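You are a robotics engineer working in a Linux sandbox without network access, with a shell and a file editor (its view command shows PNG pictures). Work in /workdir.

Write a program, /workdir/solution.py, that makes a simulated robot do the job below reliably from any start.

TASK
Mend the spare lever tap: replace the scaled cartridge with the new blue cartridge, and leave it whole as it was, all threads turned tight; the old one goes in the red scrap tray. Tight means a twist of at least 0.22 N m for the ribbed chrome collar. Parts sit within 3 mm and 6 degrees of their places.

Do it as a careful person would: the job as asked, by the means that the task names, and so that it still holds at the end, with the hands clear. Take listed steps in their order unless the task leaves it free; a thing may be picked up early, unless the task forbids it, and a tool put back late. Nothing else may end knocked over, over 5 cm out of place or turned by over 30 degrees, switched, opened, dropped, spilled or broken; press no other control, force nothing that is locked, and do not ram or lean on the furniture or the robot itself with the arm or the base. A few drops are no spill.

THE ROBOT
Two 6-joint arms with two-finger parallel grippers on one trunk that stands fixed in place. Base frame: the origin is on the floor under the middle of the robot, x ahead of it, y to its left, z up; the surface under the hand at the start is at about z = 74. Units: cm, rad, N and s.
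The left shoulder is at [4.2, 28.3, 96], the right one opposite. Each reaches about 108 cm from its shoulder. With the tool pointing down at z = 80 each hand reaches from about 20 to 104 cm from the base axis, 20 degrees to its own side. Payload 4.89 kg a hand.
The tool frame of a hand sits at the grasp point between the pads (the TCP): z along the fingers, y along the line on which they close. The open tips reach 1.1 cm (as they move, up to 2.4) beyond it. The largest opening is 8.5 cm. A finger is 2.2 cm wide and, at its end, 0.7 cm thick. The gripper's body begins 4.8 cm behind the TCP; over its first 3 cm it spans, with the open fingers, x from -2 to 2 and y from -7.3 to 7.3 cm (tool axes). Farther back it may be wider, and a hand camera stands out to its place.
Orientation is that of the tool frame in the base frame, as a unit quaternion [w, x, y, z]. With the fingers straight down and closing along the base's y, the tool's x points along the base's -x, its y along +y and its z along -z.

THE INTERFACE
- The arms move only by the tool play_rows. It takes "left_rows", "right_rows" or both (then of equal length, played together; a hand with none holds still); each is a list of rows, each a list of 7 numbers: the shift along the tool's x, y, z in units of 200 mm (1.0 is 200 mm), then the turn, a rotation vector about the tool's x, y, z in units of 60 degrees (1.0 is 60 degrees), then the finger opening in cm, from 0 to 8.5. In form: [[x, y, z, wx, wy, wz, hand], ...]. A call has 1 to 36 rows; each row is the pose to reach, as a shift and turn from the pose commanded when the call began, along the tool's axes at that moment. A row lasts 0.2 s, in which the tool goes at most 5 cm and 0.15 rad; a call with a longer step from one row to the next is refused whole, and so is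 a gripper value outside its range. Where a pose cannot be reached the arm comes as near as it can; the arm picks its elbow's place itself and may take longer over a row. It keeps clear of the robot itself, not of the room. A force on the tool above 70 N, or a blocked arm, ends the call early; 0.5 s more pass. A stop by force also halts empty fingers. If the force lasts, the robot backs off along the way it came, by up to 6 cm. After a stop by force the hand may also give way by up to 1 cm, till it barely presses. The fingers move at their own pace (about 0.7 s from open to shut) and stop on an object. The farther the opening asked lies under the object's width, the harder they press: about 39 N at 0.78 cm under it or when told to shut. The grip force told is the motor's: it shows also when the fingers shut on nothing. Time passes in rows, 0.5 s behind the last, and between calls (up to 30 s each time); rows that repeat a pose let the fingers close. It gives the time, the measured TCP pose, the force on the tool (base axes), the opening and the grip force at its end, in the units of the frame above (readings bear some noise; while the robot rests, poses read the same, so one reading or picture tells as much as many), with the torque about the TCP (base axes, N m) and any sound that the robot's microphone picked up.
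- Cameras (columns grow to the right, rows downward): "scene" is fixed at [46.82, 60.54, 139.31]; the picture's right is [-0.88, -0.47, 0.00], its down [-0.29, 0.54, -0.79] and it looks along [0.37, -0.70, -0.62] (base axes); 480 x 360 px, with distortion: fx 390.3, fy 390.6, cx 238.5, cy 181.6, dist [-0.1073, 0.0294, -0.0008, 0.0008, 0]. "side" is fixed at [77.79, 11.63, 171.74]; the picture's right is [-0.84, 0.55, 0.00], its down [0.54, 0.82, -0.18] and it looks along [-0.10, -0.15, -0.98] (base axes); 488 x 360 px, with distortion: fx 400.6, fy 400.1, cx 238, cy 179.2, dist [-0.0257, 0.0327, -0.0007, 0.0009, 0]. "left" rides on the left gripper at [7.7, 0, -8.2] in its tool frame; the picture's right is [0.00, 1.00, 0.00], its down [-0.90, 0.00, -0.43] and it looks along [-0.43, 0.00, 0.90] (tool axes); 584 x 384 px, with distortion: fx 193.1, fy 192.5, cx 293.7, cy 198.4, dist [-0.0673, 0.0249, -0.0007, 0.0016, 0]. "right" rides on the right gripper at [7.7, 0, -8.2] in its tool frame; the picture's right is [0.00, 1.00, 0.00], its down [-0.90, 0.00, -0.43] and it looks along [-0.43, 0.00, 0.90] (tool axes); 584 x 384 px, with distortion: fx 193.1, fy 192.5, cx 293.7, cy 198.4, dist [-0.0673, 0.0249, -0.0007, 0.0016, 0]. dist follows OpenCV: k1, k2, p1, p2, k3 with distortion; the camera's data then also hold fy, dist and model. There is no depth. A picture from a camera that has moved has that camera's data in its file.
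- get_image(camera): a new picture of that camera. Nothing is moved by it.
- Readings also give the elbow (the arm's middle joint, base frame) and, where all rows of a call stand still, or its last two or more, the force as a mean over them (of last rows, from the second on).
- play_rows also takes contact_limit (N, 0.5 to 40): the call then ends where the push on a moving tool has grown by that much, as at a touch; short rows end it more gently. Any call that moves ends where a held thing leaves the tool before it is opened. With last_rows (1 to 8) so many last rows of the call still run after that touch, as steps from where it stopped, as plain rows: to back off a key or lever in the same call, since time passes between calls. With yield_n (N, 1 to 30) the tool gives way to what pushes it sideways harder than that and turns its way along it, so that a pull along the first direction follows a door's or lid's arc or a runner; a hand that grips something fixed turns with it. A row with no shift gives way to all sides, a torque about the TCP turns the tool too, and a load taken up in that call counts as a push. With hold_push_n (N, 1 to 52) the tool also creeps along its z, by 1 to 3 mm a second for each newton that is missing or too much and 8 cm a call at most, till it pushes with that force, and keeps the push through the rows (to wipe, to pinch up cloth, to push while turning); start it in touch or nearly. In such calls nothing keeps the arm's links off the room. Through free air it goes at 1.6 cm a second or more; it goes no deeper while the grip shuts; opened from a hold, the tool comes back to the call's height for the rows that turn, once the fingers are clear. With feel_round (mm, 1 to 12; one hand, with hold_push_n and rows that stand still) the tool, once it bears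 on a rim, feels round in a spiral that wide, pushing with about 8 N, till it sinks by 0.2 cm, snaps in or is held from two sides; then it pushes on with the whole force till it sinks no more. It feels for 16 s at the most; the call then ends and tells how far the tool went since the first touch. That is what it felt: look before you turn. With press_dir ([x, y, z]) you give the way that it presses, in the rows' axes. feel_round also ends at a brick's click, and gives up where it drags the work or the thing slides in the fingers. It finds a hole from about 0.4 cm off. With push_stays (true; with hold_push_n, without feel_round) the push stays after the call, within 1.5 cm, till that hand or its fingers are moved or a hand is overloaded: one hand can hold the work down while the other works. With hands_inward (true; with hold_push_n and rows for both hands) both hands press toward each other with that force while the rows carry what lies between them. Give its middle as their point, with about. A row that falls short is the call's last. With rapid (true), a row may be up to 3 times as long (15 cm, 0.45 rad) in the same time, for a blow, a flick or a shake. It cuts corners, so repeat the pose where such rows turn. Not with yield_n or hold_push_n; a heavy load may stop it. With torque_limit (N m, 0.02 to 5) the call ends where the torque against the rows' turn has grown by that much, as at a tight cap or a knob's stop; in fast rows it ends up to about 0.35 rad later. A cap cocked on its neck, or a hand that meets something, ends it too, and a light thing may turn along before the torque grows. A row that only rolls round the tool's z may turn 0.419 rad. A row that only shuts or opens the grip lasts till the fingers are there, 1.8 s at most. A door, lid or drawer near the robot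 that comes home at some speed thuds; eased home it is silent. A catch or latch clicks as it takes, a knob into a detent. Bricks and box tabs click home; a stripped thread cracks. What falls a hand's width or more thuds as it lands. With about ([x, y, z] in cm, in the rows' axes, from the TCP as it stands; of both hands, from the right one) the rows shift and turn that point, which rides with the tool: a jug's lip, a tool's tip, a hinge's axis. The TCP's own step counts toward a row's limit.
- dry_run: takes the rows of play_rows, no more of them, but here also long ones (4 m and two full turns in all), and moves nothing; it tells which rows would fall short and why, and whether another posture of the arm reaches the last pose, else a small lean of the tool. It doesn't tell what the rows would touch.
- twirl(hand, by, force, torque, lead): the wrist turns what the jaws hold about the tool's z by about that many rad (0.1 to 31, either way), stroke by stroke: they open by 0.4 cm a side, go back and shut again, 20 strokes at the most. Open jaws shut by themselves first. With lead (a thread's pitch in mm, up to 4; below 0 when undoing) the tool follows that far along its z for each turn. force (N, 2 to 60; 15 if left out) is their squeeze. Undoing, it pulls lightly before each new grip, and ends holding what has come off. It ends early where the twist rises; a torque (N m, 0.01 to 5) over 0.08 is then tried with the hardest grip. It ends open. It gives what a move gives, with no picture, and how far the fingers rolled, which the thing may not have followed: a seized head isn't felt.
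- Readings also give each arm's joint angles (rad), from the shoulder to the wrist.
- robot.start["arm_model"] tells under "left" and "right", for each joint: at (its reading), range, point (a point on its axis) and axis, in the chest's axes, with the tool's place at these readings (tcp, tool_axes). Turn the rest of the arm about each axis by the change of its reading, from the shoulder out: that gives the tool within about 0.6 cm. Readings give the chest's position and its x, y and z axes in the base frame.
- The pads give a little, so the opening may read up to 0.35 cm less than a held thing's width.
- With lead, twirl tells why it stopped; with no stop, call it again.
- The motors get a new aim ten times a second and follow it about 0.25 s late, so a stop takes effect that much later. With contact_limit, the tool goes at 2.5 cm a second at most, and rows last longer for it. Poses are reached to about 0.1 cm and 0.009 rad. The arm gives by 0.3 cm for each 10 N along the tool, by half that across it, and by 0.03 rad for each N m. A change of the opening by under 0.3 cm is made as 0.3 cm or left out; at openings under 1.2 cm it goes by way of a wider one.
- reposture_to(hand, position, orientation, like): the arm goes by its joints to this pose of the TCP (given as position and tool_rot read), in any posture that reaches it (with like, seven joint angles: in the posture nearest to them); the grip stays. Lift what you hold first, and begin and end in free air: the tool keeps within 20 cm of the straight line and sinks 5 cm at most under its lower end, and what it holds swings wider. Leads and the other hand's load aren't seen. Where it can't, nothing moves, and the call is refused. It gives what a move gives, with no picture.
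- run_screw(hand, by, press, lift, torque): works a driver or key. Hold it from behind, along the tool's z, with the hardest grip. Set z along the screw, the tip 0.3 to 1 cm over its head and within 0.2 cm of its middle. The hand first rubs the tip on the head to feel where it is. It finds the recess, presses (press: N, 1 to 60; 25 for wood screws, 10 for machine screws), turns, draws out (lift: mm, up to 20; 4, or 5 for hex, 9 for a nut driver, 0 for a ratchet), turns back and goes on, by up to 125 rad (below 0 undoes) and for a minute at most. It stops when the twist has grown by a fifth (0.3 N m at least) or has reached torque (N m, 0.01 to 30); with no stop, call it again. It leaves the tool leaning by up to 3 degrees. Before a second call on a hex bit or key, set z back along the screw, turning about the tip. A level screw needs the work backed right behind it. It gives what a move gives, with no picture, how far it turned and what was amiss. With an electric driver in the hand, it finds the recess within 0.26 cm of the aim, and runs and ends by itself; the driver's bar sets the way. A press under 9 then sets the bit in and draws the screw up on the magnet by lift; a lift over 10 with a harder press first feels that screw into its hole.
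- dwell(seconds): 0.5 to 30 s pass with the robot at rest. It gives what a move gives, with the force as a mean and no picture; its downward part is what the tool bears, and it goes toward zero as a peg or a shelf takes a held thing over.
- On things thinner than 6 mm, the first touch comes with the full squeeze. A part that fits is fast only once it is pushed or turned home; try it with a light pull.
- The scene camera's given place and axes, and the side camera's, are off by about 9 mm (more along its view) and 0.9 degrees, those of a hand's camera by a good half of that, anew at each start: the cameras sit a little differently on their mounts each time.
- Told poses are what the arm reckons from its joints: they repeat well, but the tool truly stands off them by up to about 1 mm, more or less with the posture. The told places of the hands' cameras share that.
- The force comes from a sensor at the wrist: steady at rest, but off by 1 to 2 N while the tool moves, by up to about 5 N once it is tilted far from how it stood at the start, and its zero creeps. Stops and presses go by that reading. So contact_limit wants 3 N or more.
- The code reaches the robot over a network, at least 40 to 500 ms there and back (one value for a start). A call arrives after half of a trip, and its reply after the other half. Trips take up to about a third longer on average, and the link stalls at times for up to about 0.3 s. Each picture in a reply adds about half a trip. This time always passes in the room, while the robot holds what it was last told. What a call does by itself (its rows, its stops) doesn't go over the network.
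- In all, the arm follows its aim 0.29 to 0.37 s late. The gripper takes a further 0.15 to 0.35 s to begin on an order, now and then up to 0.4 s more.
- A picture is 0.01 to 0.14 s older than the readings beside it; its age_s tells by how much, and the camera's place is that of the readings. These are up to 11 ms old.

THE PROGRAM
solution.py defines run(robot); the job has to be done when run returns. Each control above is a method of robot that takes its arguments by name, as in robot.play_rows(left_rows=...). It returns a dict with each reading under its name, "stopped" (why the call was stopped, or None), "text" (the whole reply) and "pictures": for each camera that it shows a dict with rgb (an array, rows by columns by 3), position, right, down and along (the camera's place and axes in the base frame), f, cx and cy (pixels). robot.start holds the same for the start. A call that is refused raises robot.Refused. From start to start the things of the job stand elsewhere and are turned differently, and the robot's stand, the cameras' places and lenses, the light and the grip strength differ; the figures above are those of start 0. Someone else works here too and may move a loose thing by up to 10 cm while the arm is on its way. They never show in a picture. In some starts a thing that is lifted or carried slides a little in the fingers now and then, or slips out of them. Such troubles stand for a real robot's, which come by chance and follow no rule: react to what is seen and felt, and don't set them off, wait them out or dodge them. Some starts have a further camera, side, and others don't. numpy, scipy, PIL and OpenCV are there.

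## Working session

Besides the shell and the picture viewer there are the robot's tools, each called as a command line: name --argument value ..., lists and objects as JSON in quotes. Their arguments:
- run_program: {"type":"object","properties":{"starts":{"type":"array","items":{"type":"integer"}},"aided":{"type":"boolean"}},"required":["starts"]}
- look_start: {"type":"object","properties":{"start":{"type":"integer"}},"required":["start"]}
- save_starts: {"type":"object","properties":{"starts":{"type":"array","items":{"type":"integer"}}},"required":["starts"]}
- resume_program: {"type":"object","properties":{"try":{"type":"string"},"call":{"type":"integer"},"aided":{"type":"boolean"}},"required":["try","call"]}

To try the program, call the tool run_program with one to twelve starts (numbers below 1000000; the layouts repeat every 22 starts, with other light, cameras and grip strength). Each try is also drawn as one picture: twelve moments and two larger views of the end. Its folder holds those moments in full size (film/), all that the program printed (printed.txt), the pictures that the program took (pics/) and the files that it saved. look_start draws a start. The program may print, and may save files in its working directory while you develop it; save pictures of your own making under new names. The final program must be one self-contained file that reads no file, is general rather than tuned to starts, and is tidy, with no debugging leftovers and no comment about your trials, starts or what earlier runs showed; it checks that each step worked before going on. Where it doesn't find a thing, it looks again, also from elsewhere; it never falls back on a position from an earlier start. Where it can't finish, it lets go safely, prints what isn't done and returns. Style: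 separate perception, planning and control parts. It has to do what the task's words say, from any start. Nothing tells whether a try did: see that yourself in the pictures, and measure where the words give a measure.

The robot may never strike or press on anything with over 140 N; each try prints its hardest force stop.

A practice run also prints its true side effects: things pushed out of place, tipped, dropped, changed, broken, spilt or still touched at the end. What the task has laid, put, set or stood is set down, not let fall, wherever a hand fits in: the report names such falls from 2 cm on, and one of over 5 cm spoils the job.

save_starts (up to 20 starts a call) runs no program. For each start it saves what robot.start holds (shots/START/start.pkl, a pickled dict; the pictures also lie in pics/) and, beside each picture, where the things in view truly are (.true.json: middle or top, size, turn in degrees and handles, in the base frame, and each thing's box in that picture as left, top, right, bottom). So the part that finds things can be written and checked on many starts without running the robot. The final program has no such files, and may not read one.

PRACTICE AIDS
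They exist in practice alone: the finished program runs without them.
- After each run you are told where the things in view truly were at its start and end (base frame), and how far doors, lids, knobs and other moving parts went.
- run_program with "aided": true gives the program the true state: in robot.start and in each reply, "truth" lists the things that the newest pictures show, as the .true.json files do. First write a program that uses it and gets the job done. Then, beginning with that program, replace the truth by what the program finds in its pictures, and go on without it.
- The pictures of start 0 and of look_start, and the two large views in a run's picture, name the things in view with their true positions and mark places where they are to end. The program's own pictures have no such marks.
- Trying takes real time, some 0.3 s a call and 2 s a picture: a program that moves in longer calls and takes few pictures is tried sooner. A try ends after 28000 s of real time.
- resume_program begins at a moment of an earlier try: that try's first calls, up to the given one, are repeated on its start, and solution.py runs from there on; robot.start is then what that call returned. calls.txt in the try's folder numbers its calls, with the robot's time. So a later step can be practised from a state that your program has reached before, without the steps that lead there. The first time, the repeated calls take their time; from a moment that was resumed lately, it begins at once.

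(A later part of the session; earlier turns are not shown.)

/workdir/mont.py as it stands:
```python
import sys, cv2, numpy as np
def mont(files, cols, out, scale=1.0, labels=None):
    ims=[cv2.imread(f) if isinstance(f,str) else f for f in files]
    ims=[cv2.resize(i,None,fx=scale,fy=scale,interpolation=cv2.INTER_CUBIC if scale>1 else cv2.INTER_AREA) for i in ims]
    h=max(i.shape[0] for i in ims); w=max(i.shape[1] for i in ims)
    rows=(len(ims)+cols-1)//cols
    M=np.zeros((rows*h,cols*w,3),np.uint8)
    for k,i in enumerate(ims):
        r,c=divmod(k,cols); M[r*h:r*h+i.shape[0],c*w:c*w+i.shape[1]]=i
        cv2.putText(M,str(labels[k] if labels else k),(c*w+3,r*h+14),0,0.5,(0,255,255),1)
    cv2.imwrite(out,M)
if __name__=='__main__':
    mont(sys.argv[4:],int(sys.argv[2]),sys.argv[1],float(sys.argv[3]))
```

View /workdir/v/scene.png

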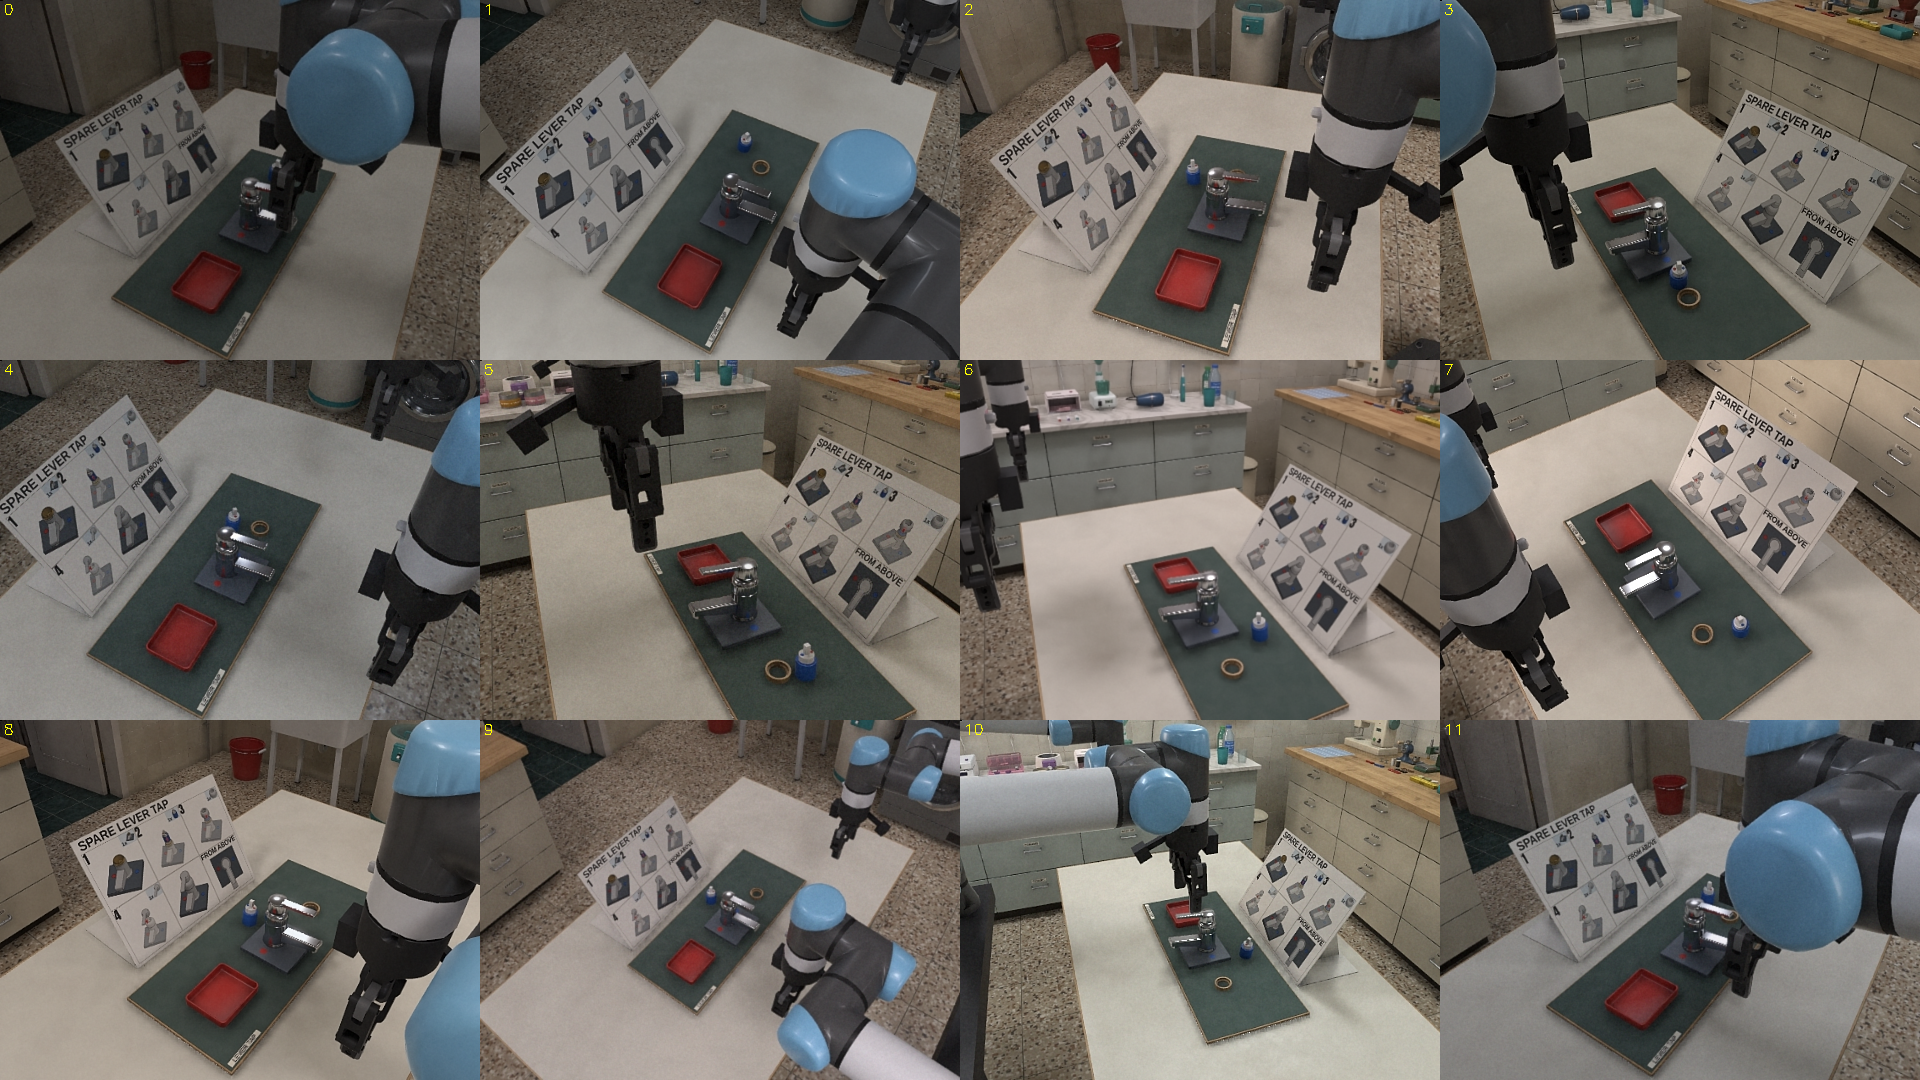

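View /workdir/v/scene2.png

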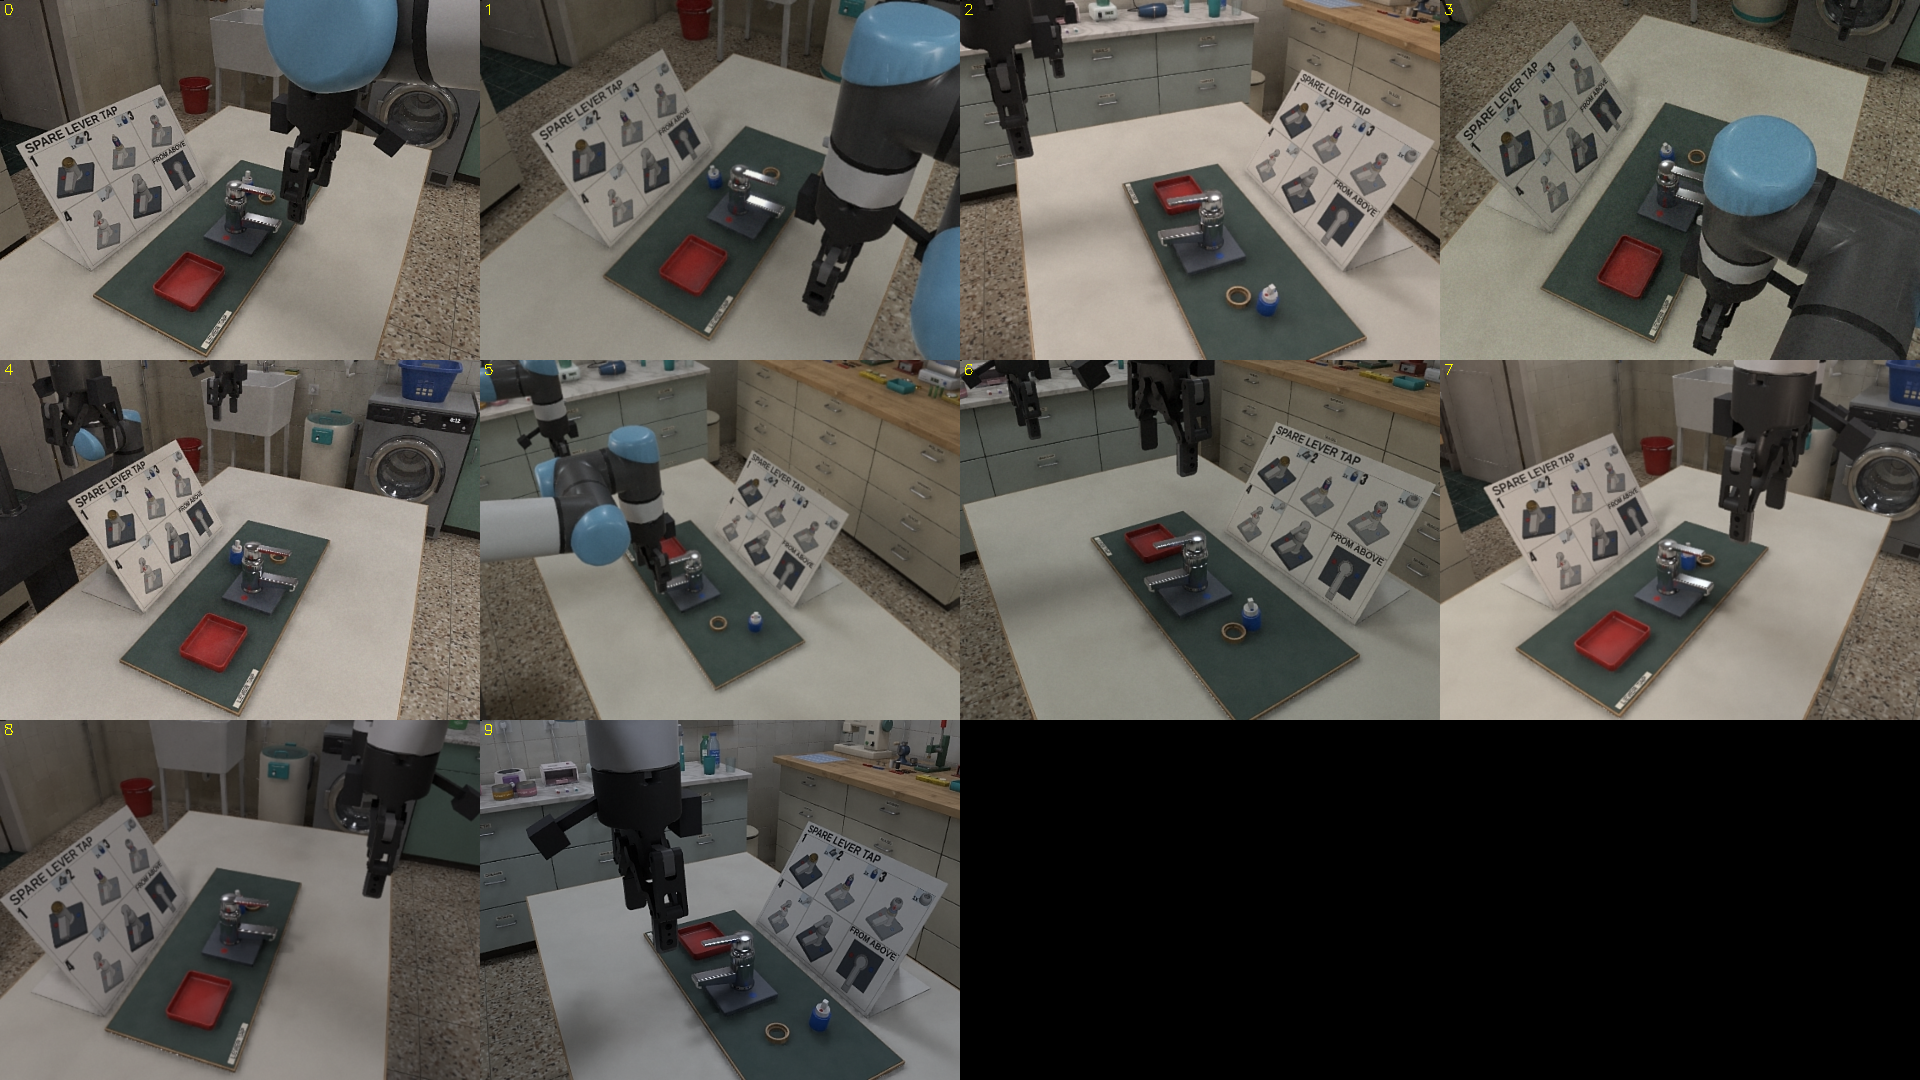

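```bash
cd /workdir; cat > devlib.py <<'E'
import numpy as np, cv2, pickle
from scipy.spatial.transform import Rotation as Rot

def quat_R(q): return Rot.from_quat([q[1],q[2],q[3],q[0]]).as_matrix()
def R_quat(R):
    x,y,z,w=Rot.from_matrix(R).as_quat(); return [float(w),float(x),float(y),float(z)]
def Rz(a): return Rot.from_rotvec([0,0,a]).as_matrix()
def Ry(a): return Rot.from_rotvec([0,a,0]).as_matrix()
def Rx(a): return Rot.from_rotvec([a,0,0]).as_matrix()
DOWN=np.diag([-1.,1.,-1.])
def down(yaw, pitch=0.0): return Rz(yaw)@DOWN@Ry(pitch)
CAM_T=np.array([7.7,0,-8.2]); CAM_A=np.array([-0.43,0,0.903])
rad=np.radians
class Arm:
    def __init__(s, robot, side):
        s.robot=robot; s.side=side; s.take(robot.start); s.grip=min(8.5,robot.start[side+'_width']); s.n=0
        s.cp=s.p.copy(); s.cR=s.R.copy()
    def take(s,r):
        s.last=r; k=s.side
        s.p=np.array(r[k+'_position'],float); s.R=quat_R(r[k+'_tool_rot']); s.w=r[k+'_width']
        s.F=np.array(r[k+'_ft_force']); s.T=np.array(r[k+'_wrist_torque']); s.q=np.array(r[k+'_joint angles']); s.gf=r[k+'_gripper_force']
        return r
    def log(s,tag=''):
        print(tag, 't',s.last['time'],'p',s.p.round(2),'rv',np.degrees(Rot.from_matrix(s.R@DOWN.T).as_rotvec()).round(1),'w',s.w,'gf',s.gf,'F',s.F,'T',s.T,'q',s.q.round(2),'stop',s.last['stopped'])
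    def rows(s, poses, grip):
        out=[]
        for p,R in poses:
            d=s.cR.T@(p-s.cp)/20; rv=Rot.from_matrix(s.cR.T@R).as_rotvec()/rad(60)
            out.append([float(x) for x in (*d,*rv,grip)])
        return out
    def move(s,p=None,R=None,grip=None,step=3.0,turn=0.12,hold=1,**kw):
        p=s.cp.copy() if p is None else np.array(p,float); R=s.cR.copy() if R is None else R
        if grip is not None: s.grip=grip
        rv=Rot.from_matrix(s.cR.T@R).as_rotvec()
        n=int(max(1,np.ceil(np.linalg.norm(p-s.cp)/step),np.ceil(np.linalg.norm(rv)/turn)))
        poses=[(s.cp+(p-s.cp)*k/n, s.cR@Rot.from_rotvec(rv*k/n).as_matrix()) for k in range(1,n+1)]+[(p,R)]*hold
        while poses:
            ch,poses=poses[:36],poses[36:]
            r=s.take(s.robot.play_rows(**{s.side+'_rows':s.rows(ch,s.grip)},**kw))
            if r['stopped'] or 'hold_push_n' in kw or 'yield_n' in kw:
                s.cp,s.cR=s.p.copy(),s.R.copy(); return r
            s.cp,s.cR=ch[-1][0].copy(),ch[-1][1].copy()
        return r
    def cam_at(s,target,dist,R,**kw):
        a=R@CAM_A; c=np.array(target)-a*dist
        return s.move(c-R@CAM_T,R,**kw)
    def pic(s,name=None,cam=None):
        cam=cam or s.side
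        r=s.robot.get_image(camera=cam)
        pic=r['pictures'][cam]
        if name:
            pickle.dump(dict(pic=pic,p=s.p,R=s.R,w=s.w,truth=r.get('truth')),open(name+'.pkl','wb'))
        return pic
def truth(r):
    t=r.get('truth')
    if isinstance(t,dict): t=t.get('things',t)
    return {x['name']:x for x in t}
E
cat > mk.sh <<'E'
#!/bin/bash
cat devlib.py $1 > solution.py
E
chmod +x mk.sh
cat > ex1.py <<'E'
def run(robot):
    print(robot.start.get('truth'))
    T=truth(robot.start)
    a=Arm(robot,'right'); l=Arm(robot,'left')
    l.move(l.p+[-10,12,5])
    c=np.array(T['ribbed chrome collar']['centre']); n=np.array(T['new blue cartridge']['centre'])
    r=a.move([c[0]-5,c[1],105],down(0)); print(r['text'], list(r.keys()), list(r['pictures'].keys())); a.pic('top')
    # leaflet
    for y in (8,-8):
        a.cam_at([c[0]+24,c[1]+y,89],22,down(0,rad(-25))); a.log('leaf'); a.pic('leaf%d'%y)
    a.move([c[0]-5,c[1],105],down(0))
    a.move([c[0],c[1],93],down(0)); a.log(); a.pic('tap0')
    a.move([c[0],c[1],93],down(rad(90))); a.log(); a.pic('tap90')
    a.move([c[0],c[1]-3,95],down(rad(90),rad(-30))); a.log()
    a.move([c[0],c[1]-7,87],down(rad(90),rad(-40))); a.log(); a.pic('tapside')
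    a.move([c[0],c[1]-7,100],down(rad(90)))
    a.move([n[0],n[1],95],down(0)); 
    a.move([n[0],n[1],85],down(0)); a.log(); a.pic('new0')
    a.move([n[0],n[1],81],down(0)); a.log(); a.pic('new0b')
    a.move([n[0],n[1],85],down(0));
    a.move([n[0],n[1],85],down(rad(90))); a.log(); a.pic('new90')
    a.move([n[0],n[1],81],down(rad(90))); a.log(); a.pic('new90b')
    a.move([n[0],n[1],100])
E
./mk.sh ex1.py
```

```text
(no output)
```

run_program --starts '[0]' --aided true

```text
start 0: the program ran to its end; ended at 40 s after 27 calls; force stops 0; side effects: none; picture: runs/003_start0/film.png
truly, at the start (base frame, cm): new blue cartridge middle [78.9, -18.8, 78.3], turned -91.0 degrees; ribbed chrome collar middle [76.5, 1.0, 84.1], turned -90.0 degrees; chrome tap lever middle [73.2, 1.0, 87.7], turned -90.0 degrees; scrap tray top [76.5, 20.0, 75.5], turned -90.0 degrees; red scrap tray middle [76.5, 20.0, 76.2], turned -90.0 degrees; spare lever tap middle [73.5, 1.0, 79.3], turned -90.0 degrees; lever tap work board middle [78.5, 1.0, 75.1], turned -90.0 degrees
truly, at the end (base frame, cm): new blue cartridge middle [78.9, -18.8, 78.3], turned -91.0 degrees; ribbed chrome collar middle [76.5, 1.0, 84.1], turned -90.0 degrees; chrome tap lever middle [73.2, 1.0, 87.7], turned -90.0 degrees; scrap tray top [76.5, 20.0, 75.5], turned -90.0 degrees; spare lever tap middle [73.5, 1.0, 79.3], turned -90.0 degrees; lever tap work board middle [78.5, 1.0, 75.1], turned -90.0 degrees; lever tap leaflet middle [104.2, 0.3, 87.3], turned -90.0 degrees
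.89]
right_position: [71.48, 1.04, 104.91]
right_tool_rot: [-0.001, 0.001, 1.0, 0.0]
right_ft_force: [-0.2, -0.2, 0.0]
right_wrist_torque: [0.02, -0.05, -0.01]
right_width: 8.51
right_gripper_force: 0.1
right_joint angles: [0.41, 0.721, 0.0, 0.819, 1.538, 1.571, 0.41]
right_elbow: [31.49, -30.21, 127.9]
right joints allow a turn about the tool's z of: [2.618, -3.316]
chest position: [-0.01, 0.01, 95.99]
chest axes: [[1.0, 0.0001, 0.0], [-0.0001, 1.0, 0.0], [0.0, 0.0, 1.0]] ['stopped', 'text', 'time', 'left_position', 'left_tool_rot', 'left_ft_force', 'left_wrist_torque', 'left_width', 'left_gripper_force', 'left_joint angles', 'left_elbow', 'right_position', 'right_tool_rot', 'right_ft_force', 'right_wrist_torque', 'right_width', 'right_gripper_force', 'right_joint angles', 'right_elbow', "right joints allow a turn about the tool's z of", 'chest position', 'chest axes', 'truth', 'pictures'] []
leaf t 7.3 p [ 87.36   6.65 100.5 ] rv [  0.1 -17.9  -0.1] w 8.51 gf 0.1 F [-0.5  0.5  0.4] T [-0.09 -0.07 -0.01] q [0.43 1.25 0.   0.02 1.56 1.7  0.41] stop None
leaf t 9.6 p [ 87.42  -9.29 100.47] rv [  0.1 -17.8  -0.1] w 8.51 gf 0.0 F [-0.1  0.9  0.1] T [-0.13 -0.03 -0.04] q [0.25 0.83 0.   0.85 1.98 1.65 0.24] stop None
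 t 14.4 p [69.33 -1.36 96.87] rv [0.1 7.  0. ] w 8.51 gf 0.0 F [ 0.3 -0.8  0.3] T [ 0.13  0.05 -0.02] q [0.38 0.72 0.   1.01 1.61 1.52 0.37] stop None
 t 18.3 p [69.31 -1.36 96.85] rv [ 5.6  5.6 89.9] w 8.51 gf 0.0 F [ 0.3 -0.3 -0.1] T [ 0.05  0.02 -0.01] q [ 0.38  0.72  0.    1.01  1.61  1.52 -1.2 ] stop None
 t 20.4 p [69.56 -4.39 98.89] rv [ 28.7 -17.9  85.9] w 8.51 gf 0.2 F [ 0.   0.5 -0.9] T [0.02 0.02 0.01] q [ 0.18  0.56  0.    1.33  1.87  1.03 -1.37] stop None
 t 21.9 p [68.63 -8.34 90.87] rv [ 36.5 -26.   83.5] w 8.51 gf 0.0 F [-0.1  0.1 -1.2] T [0.14 0.01 0.01] q [ 0.07  0.58  0.    1.57  2.09  0.86 -1.48] stop None
 t 29.6 p [ 70.79 -21.15  88.63] rv [0.  7.1 0. ] w 8.51 gf 0.1 F [ 0.3 -0.1  0.4] T [0.02 0.04 0.02] q [0.11 0.61 0.   1.41 1.89 1.56 0.11] stop None
 t 31.1 p [ 70.25 -21.13  84.62] rv [0.  7.1 0. ] w 8.51 gf 0.1 F [ 0.3 -0.3 -0.1] T [ 0.05  0.04 -0.01] q [0.11 0.64 0.   1.46 1.98 1.56 0.11] stop None
 t 36.3 p [ 70.74 -21.11  88.6 ] rv [ 5.9  5.6 89.8] w 8.51 gf 0.1 F [ 0.1 -0.4  0.1] T [ 0.08  0.01 -0.02] q [ 0.11  0.61  0.    1.4   1.89  1.56 -1.46] stop None
 t 37.8 p [ 70.25 -21.14  84.59] rv [ 5.9  5.6 89.7] w 8.51 gf 0.2 F [ 0.5 -0.5  0.2] T [ 0.08  0.05 -0.01] q [ 0.11  0.65  0.    1.46  1.98  1.55 -1.46] stop None
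```

```bash
cd /workdir; ls runs/003_start0 runs/003_start0/*/; cat runs/003_start0/calls.txt | cut -c1-200 | head -40; head -c 1500 runs/003_start0/printed.txt
```

```text
runs/003_start0:
calls.txt
film
film.png
leaf-8.pkl
leaf8.pkl
new0.pkl
new0b.pkl
new90.pkl
new90b.pkl
pics
printed.txt
solution.py
tap0.pkl
tap90.pkl
tapside.pkl
top.pkl

runs/003_start0/film/:
00_0s.png
01_7s.png
02_7s.png
03_12s.png
04_18s.png
05_18s.png
06_24s.png
07_24s.png
08_30s.png
09_36s.png
10_36s.png
11_40s.png

runs/003_start0/pics/:
000_left.json
000_left.png
000_right.json
000_right.png
000_scene.json
000_scene.png
000_side.json
000_side.png
003_right.json
003_right.png
006_right.json
006_right.png
008_right.json
008_right.png
012_right.json
012_right.png
015_right.json
015_right.png
018_right.json
018_right.png
024_right.json
024_right.png
026_right.json
026_right.png
030_right.json
030_right.png
032_right.json
032_right.png
1 2.1 s play_rows
2 4.8 s play_rows
3 5.0 s get_image
4 7.3 s play_rows
5 7.4 s get_image
6 9.6 s play_rows
7 9.7 s get_image
8 12.4 s play_rows
9 14.4 s play_rows
10 14.5 s get_image
11 18.3 s play_rows
12 18.4 s get_image
13 20.4 s play_rows
14 21.9 s play_rows
15 22.0 s get_image
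16 24.1 s play_rows
17 27.9 s play_rows
18 29.6 s play_rows
19 29.7 s get_image
20 31.1 s play_rows
21 31.2 s get_image
22 32.5 s play_rows
23 36.3 s play_rows
24 36.4 s get_image
25 37.8 s play_rows
26 37.9 s get_image
27 40.3 s play_rows
[{'name': 'new blue cartridge', 'centre': [78.9, -18.8, 78.3], 'size': [3.5, 3.4, 6.7], 'yaw': -91.0, 'tilt': 8, 'foot_top_z': [74.8, 81.9]}, {'name': 'ribbed chrome collar', 'centre': [76.5, 1.0, 84.1], 'size': [5.0, 5.0, 2.8], 'yaw': -90.0, 'tilt': 0, 'foot_top_z': [82.7, 85.5]}, {'name': 'chrome tap lever', 'centre': [73.2, 1.0, 87.7], 'size': [4.2, 10.9, 3.1], 'yaw': -90.0, 'tilt': 0, 'foot_top_z': [86.2, 89.2]}, {'name': 'scrap tray', 'top': [76.5, 20.0, 75.5], 'size': [11.4, 9.4], 'yaw': -90.0}, {'name': 'red scrap tray', 'centre': [76.5, 20.0, 76.2], 'size': [12.0, 10.0, 2.2], 'yaw': -90.0, 'tilt': 0, 'foot_top_z': [75.1, 77.3]}, {'name': 'spare lever tap', 'centre': [73.5, 1.0, 79.3], 'size': [13.0, 15.9, 8.5], 'yaw': -90.0, 'tilt': 0, 'foot_top_z': [75.1, 83.6]}, {'name': 'lever tap work board', 'centre': [78.5, 1.0, 75.1], 'size': [62.0, 27.0, 2.2], 'yaw': -90.0, 'tilt': 0, 'foot_top_z': [74.0, 76.2]}]
time: 4.8
left_position: [49.21, 33.59, 110.22]
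left_tool_rot: [0.0, 0.0, 1.0, 0.0]
left_ft_force: [-0.9, -1.0, -0.9]
left_wrist_torque: [0.16, -0.12, 0.0]
left_width: 8.51
left_gripper_force: 0.0
left_joint angles: [-0.117, -0.168, 0.0, 1.827, 1.66, 1.571, -0.117]
left_elbow: [-1.0, 40.51, 137.89]
right_position: [71.48, 1.04, 104.91]
right_tool_rot: [-0.001, 0.001, 1.0, 0.0]
right_ft_force: [-0.2, -0.2, 0.0]
right_wrist_torque: [0.02, -0.05, -0.01]
right_width: 8.51
right_gripper_force: 0.1
right_joint angles: [0.41, 0.721, 0.0, 0.819, 1.538, 1.571, 0.41]
right_elbo
```

View /workdir/runs/003_start0/film.png

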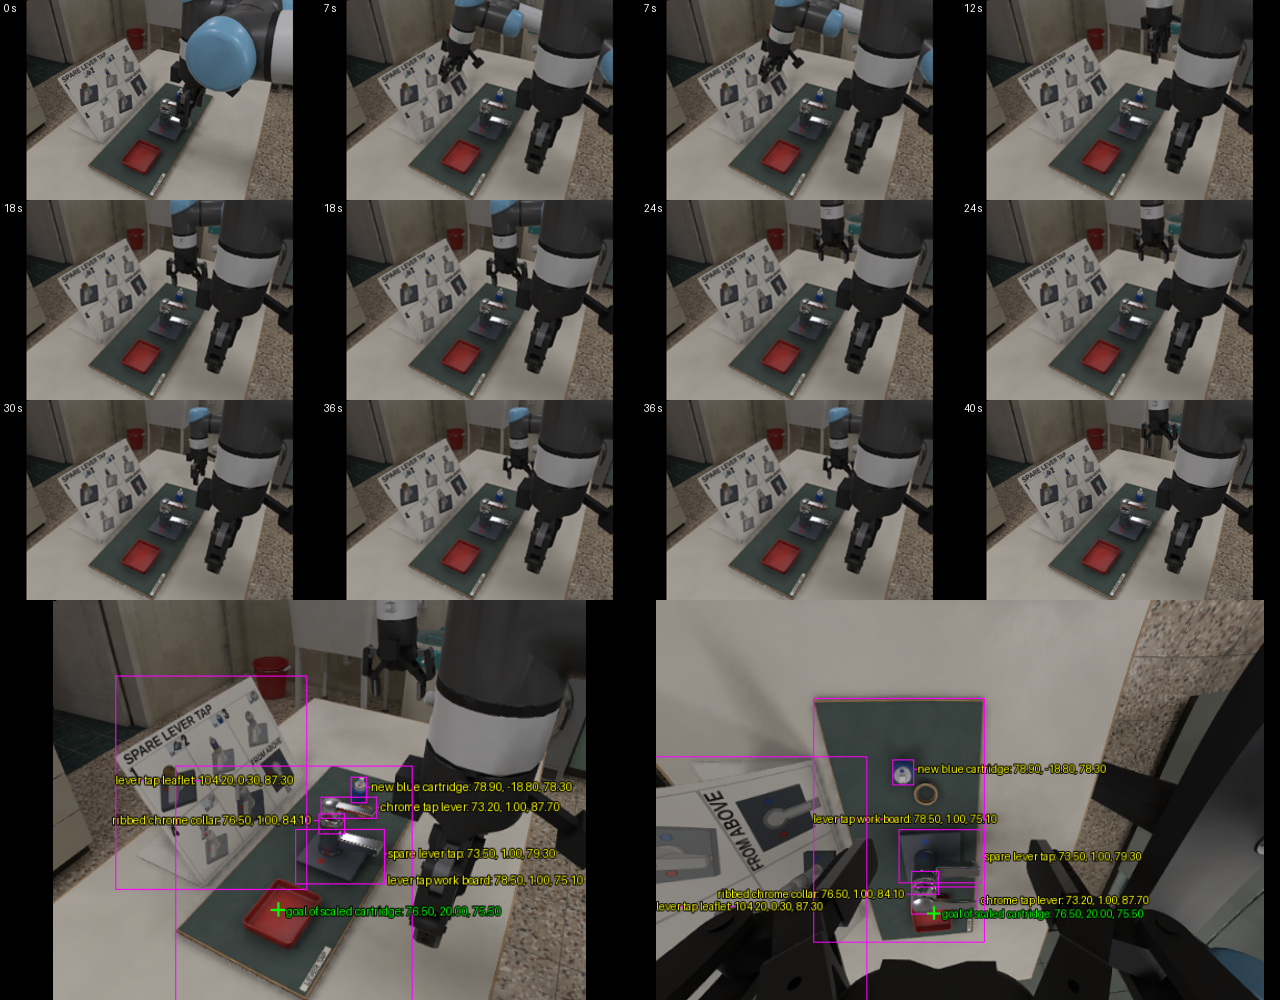

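```bash
cd /workdir; R=runs/003_start0/pics; python3 mont.py v/a.png 2 1.6 $R/006_right.png $R/008_right.png $R/012_right.png $R/018_right.png;  python3 mont.py v/b.png 2 1.6 $R/024_right.png $R/026_right.png $R/030_right.png $R/032_right.png
```

```text
(no output)
```

View /workdir/v/a.png

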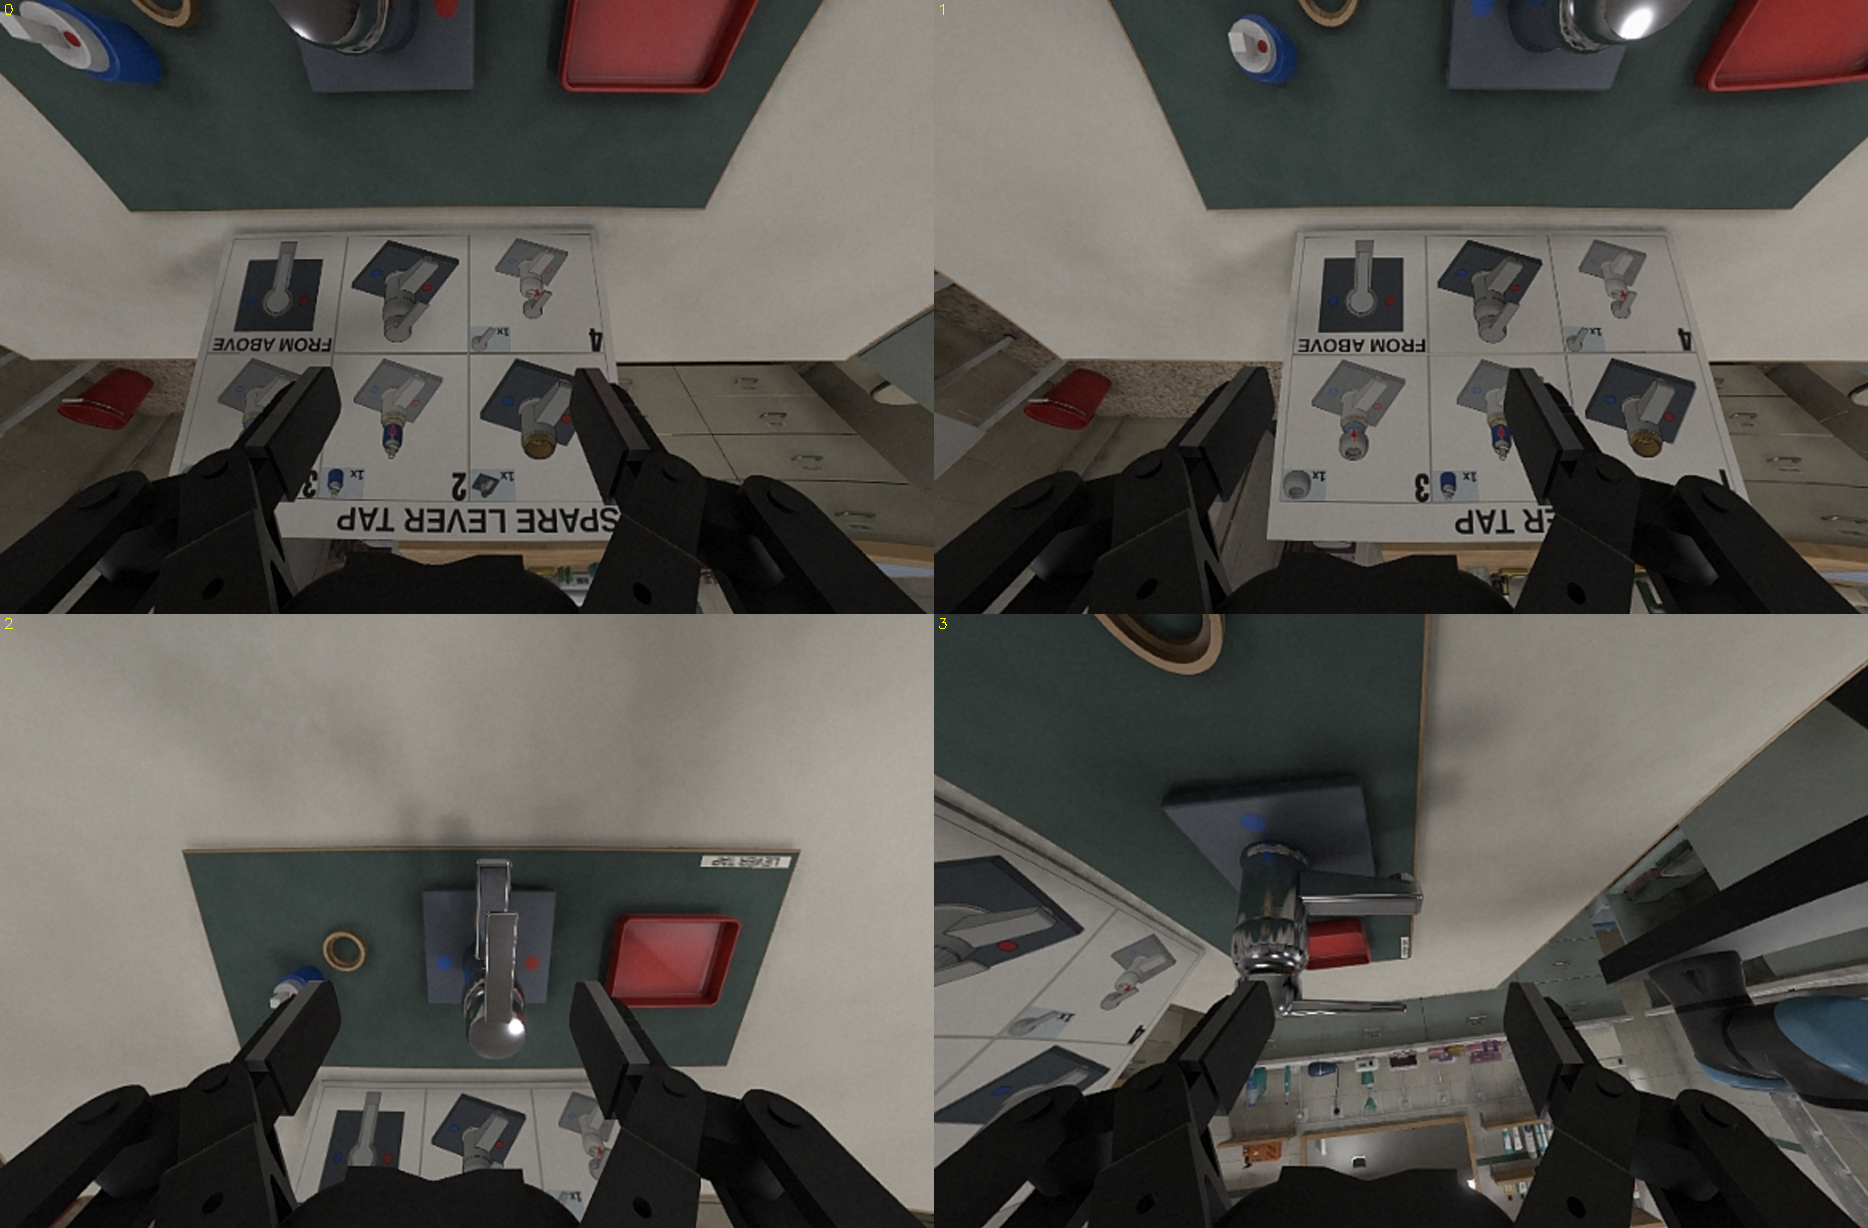

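View /workdir/v/b.png

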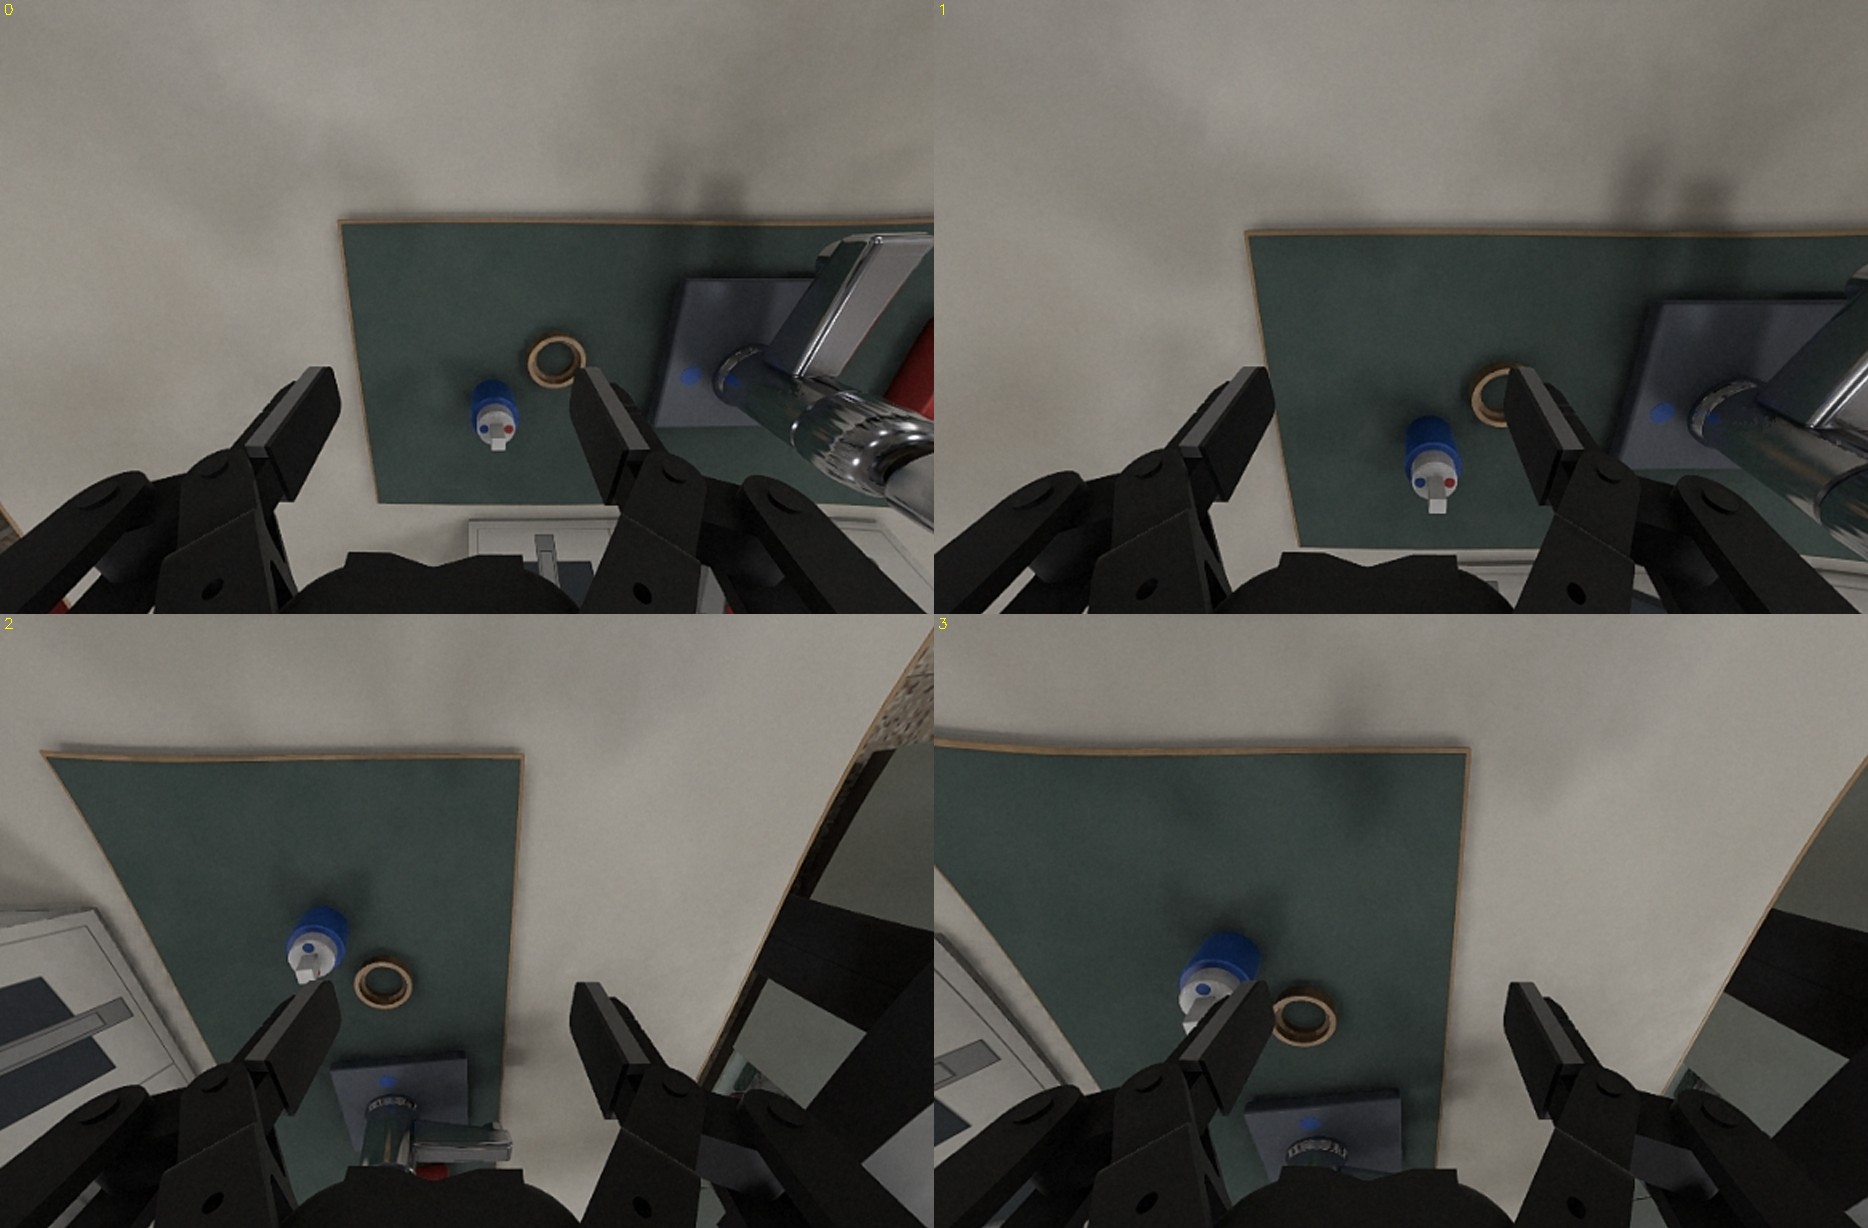

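```bash
cd /workdir; python3 - <<'E'
s=open('devlib.py').read()
s=s.replace("""            s.cp,s.cR=ch[-1][0].copy(),ch[-1][1].copy()
""","""            s.cp,s.cR=ch[-1][0].copy(),ch[-1][1].copy()
            if np.linalg.norm(s.cp-s.p)>1.5:
                print('FELL SHORT',s.cp,s.p,r['text'][:300]); s.cp,s.cR=s.p.copy(),s.R.copy(); return r
""")
s+='''
def extra(r):
    return ' | '.join(l for l in r['text'].split('\\n') if not l.startswith(('left_','right_','chest','time','right joints','left joints')))
def show(r,names=None):
    for k,t in truth(r).items():
        if any(n in k for n in (names or ['cartridge','collar','tap lever'])): print('    T',k,t.get('centre'),t['size'],t['yaw'],t.get('tilt'),t.get('foot_top_z'))
'''
open('devlib.py','w').write(s)
E
cat > ex2.py <<'E'
def run(robot):
    T=truth(robot.start)
    a=Arm(robot,'right'); l=Arm(robot,'left')
    l.move(l.p+[-10,12,5])
    c=np.array(T['ribbed chrome collar']['centre']); n=np.array(T['new blue cartridge']['centre'])
    a.move([c[0]-5,c[1],103],down(0))
    for y in (8,-8):
        a.move([c[0]+13,c[1]+y,101],down(0,rad(-50))); a.log('leaf'); a.pic('leaf%d'%y)
    a.move([c[0],c[1]-5,100],down(0))
    a.move([c[0],c[1]-5,100],down(rad(90)))
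    a.move([c[0],c[1]-3,93],down(rad(90),rad(-45))); a.log(); a.pic('tapside')
    a.move([c[0],c[1]-4,90],down(rad(90),rad(-60))); a.log(); a.pic('tapside2')
    a.move([c[0],c[1]-7,100],down(rad(90)))
    a.move([n[0],n[1],95],down(0)); 
    a.move([n[0]-1,n[1],85.5],down(0,rad(-45))); a.log(); a.pic('new0')
    a.move([n[0],n[1],95],down(0)); 
    a.move([n[0],n[1],95],down(rad(90))); 
    a.move([n[0],n[1]-1,85.5],down(rad(90),rad(-45))); a.log(); a.pic('new90')
    a.move([n[0],n[1],95],down(rad(90))); 
    a.move([n[0],n[1],97],down(0)); 
    a.move([c[0],c[1],97],down(0)); a.pic('above')
    a.move([c[0],c[1],88.6],down(0),grip=6.5,step=1.5); a.log(); a.pic('pre')
    r=a.move(grip=0); a.log('grip'); print(extra(r)); a.pic('grip')
    for k in range(12):
        r=a.move(a.cp+[0,0,0.2],hold=3); a.log('pull'); print(extra(r)); show(r,['tap lever'])
    r=a.move(a.cp+[0,0,4]); a.log('up'); a.pic('up'); a.pic('up_s','scene'); show(a.robot.get_image(camera='side'))
E
./mk.sh ex2.py
```

```text
(no output)
```

run_program --starts '[0]' --aided true

```text
start 0: the program ran to its end; ended at 73 s after 44 calls; force stops 0; side effects: monobloc lever is still touched; picture: runs/004_start0/film.png
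truly, at the start (base frame, cm): new blue cartridge middle [78.9, -18.8, 78.3], turned -91.0 degrees; ribbed chrome collar middle [76.5, 1.0, 84.1], turned -90.0 degrees; chrome tap lever middle [73.2, 1.0, 87.7], turned -90.0 degrees; scrap tray top [76.5, 20.0, 75.5], turned -90.0 degrees; red scrap tray middle [76.5, 20.0, 76.2], turned -90.0 degrees; spare lever tap middle [73.5, 1.0, 79.3], turned -90.0 degrees; lever tap work board middle [78.5, 1.0, 75.1], turned -90.0 degrees
truly, at the end (base frame, cm): new blue cartridge middle [78.9, -18.8, 78.3], turned -91.0 degrees; ribbed chrome collar middle [76.5, 1.0, 84.1], turned -90.0 degrees; chrome tap lever middle [73.1, 1.0, 94.1], turned -90.0 degrees; scaled cartridge middle [76.5, 1.0, 84.4], turned -90.0 degrees; scrap tray top [76.5, 20.0, 75.5], turned -90.0 degrees; spare lever tap middle [73.5, 1.0, 79.3], turned -90.0 degrees; lever tap work board middle [78.5, 1.0, 75.1], turned -90.0 degrees; red scrap tray middle [76.5, 20.0, 76.2], turned -90.0 degrees; lever tap leaflet middle [104.2, 0.3, 87.3], turned -90.0 degrees
  0.9  1.8  1.57 0.38] stop None

    T chrome tap lever [73.2, 1.0, 88.4] [4.2, 10.9, 3.1] -90.0 0 [86.9, 90.0]
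pull t 60.5 p [76.49  0.97 89.51] rv [ 0.  -0.1  0.1] w 4.14 gf 38.4 F [ 0.3  0.2 -1.3] T [0.   0.01 0.  ] q [0.39 0.9  0.   0.9  1.8  1.57 0.38] stop None

    T chrome tap lever [73.2, 1.0, 88.6] [4.2, 10.9, 3.1] -90.0 0 [87.1, 90.1]
pull t 62.0 p [76.48  0.96 89.71] rv [ 0.  -0.1  0.1] w 4.14 gf 38.5 F [ 0.5  0.2 -1.6] T [-0.01  0.06 -0.03] q [0.39 0.9  0.   0.9  1.8  1.57 0.38] stop None

    T chrome tap lever [73.2, 1.0, 88.8] [4.2, 10.9, 3.1] -90.0 0 [87.3, 90.4]
pull t 63.5 p [76.46  0.98 89.94] rv [ 0.  -0.1  0.1] w 4.14 gf 38.2 F [ 0.2  0.1 -1. ] T [ 0.    0.   -0.03] q [0.39 0.89 0.   0.89 1.79 1.57 0.38] stop None

    T chrome tap lever [73.2, 1.0, 89.0] [4.2, 10.9, 3.1] -90.0 0 [87.5, 90.6]
pull t 65.0 p [76.5   0.98 90.1 ] rv [ 0.  -0.1  0.1] w 4.14 gf 38.3 F [ 0.5  0.3 -1.4] T [-0.03  0.06 -0.03] q [0.39 0.89 0.   0.89 1.79 1.57 0.38] stop None

    T chrome tap lever [73.2, 1.0, 89.2] [4.2, 10.9, 3.1] -90.0 0 [87.7, 90.7]
pull t 66.6 p [76.48  0.97 90.38] rv [ 0.  -0.1  0.1] w 4.14 gf 38.0 F [ 0.1  0.2 -1.4] T [ 0.   -0.01 -0.01] q [0.39 0.89 0.   0.89 1.78 1.57 0.38] stop None

    T chrome tap lever [73.2, 1.0, 89.5] [4.2, 10.9, 3.1] -90.0 0 [87.9, 91.0]
pull t 68.1 p [76.48  0.99 90.53] rv [ 0.  -0.1  0.1] w 4.14 gf 39.0 F [ 0.5  0.3 -1. ] T [-0.02  0.05  0.  ] q [0.39 0.89 0.   0.88 1.78 1.57 0.38] stop None

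    T chrome tap lever [73.2, 1.0, 89.6] [4.2, 10.9, 3.1] -90.0 0 [88.1, 91.2]
pull t 69.6 p [76.5   0.98 90.71] rv [ 0.  -0.1  0.1] w 4.14 gf 39.0 F [ 0.6  0.2 -0.7] T [-0.01  0.06 -0.01] q [0.39 0.89 0.   0.88 1.78 1.57 0.38] stop None

    T chrome tap lever [73.2, 1.0, 89.8] [4.2, 10.9, 3.1] -90.0 0 [88.3, 91.3]
pull t 71.2 p [76.51  0.99 90.97] rv [ 0.  -0.1  0.1] w 4.14 gf 38.2 F [-0.2  0.1 -1.1] T [-0.01 -0.04 -0.01] q [0.39 0.89 0.   0.88 1.77 1.57 0.38] stop None

    T chrome tap lever [73.2, 1.0, 90.1] [4.2, 10.9, 3.1] -90.0 0 [88.5, 91.6]
up t 72.5 p [76.42  0.98 94.98] rv [ 0.  -0.1  0.1] w 4.14 gf 38.5 F [ 0.3  0.2 -0.5] T [-0.03  0.02 -0.01] q [0.39 0.87 0.   0.82 1.68 1.57 0.38] stop None
    T new blue cartridge [78.9, -18.8, 78.3] [3.5, 3.4, 6.7] -91.0 8 [74.8, 81.9]
    T ribbed chrome collar [76.5, 1.0, 84.1] [5.0, 5.0, 2.8] -90.0 0 [82.7, 85.5]
    T chrome tap lever [73.1, 1.0, 94.1] [4.2, 10.9, 3.1] -90.0 0 [92.5, 95.6]
    T scaled cartridge [76.5, 1.0, 84.4] [3.5, 3.4, 6.7] -90.0 0 [81.1, 87.8]
```

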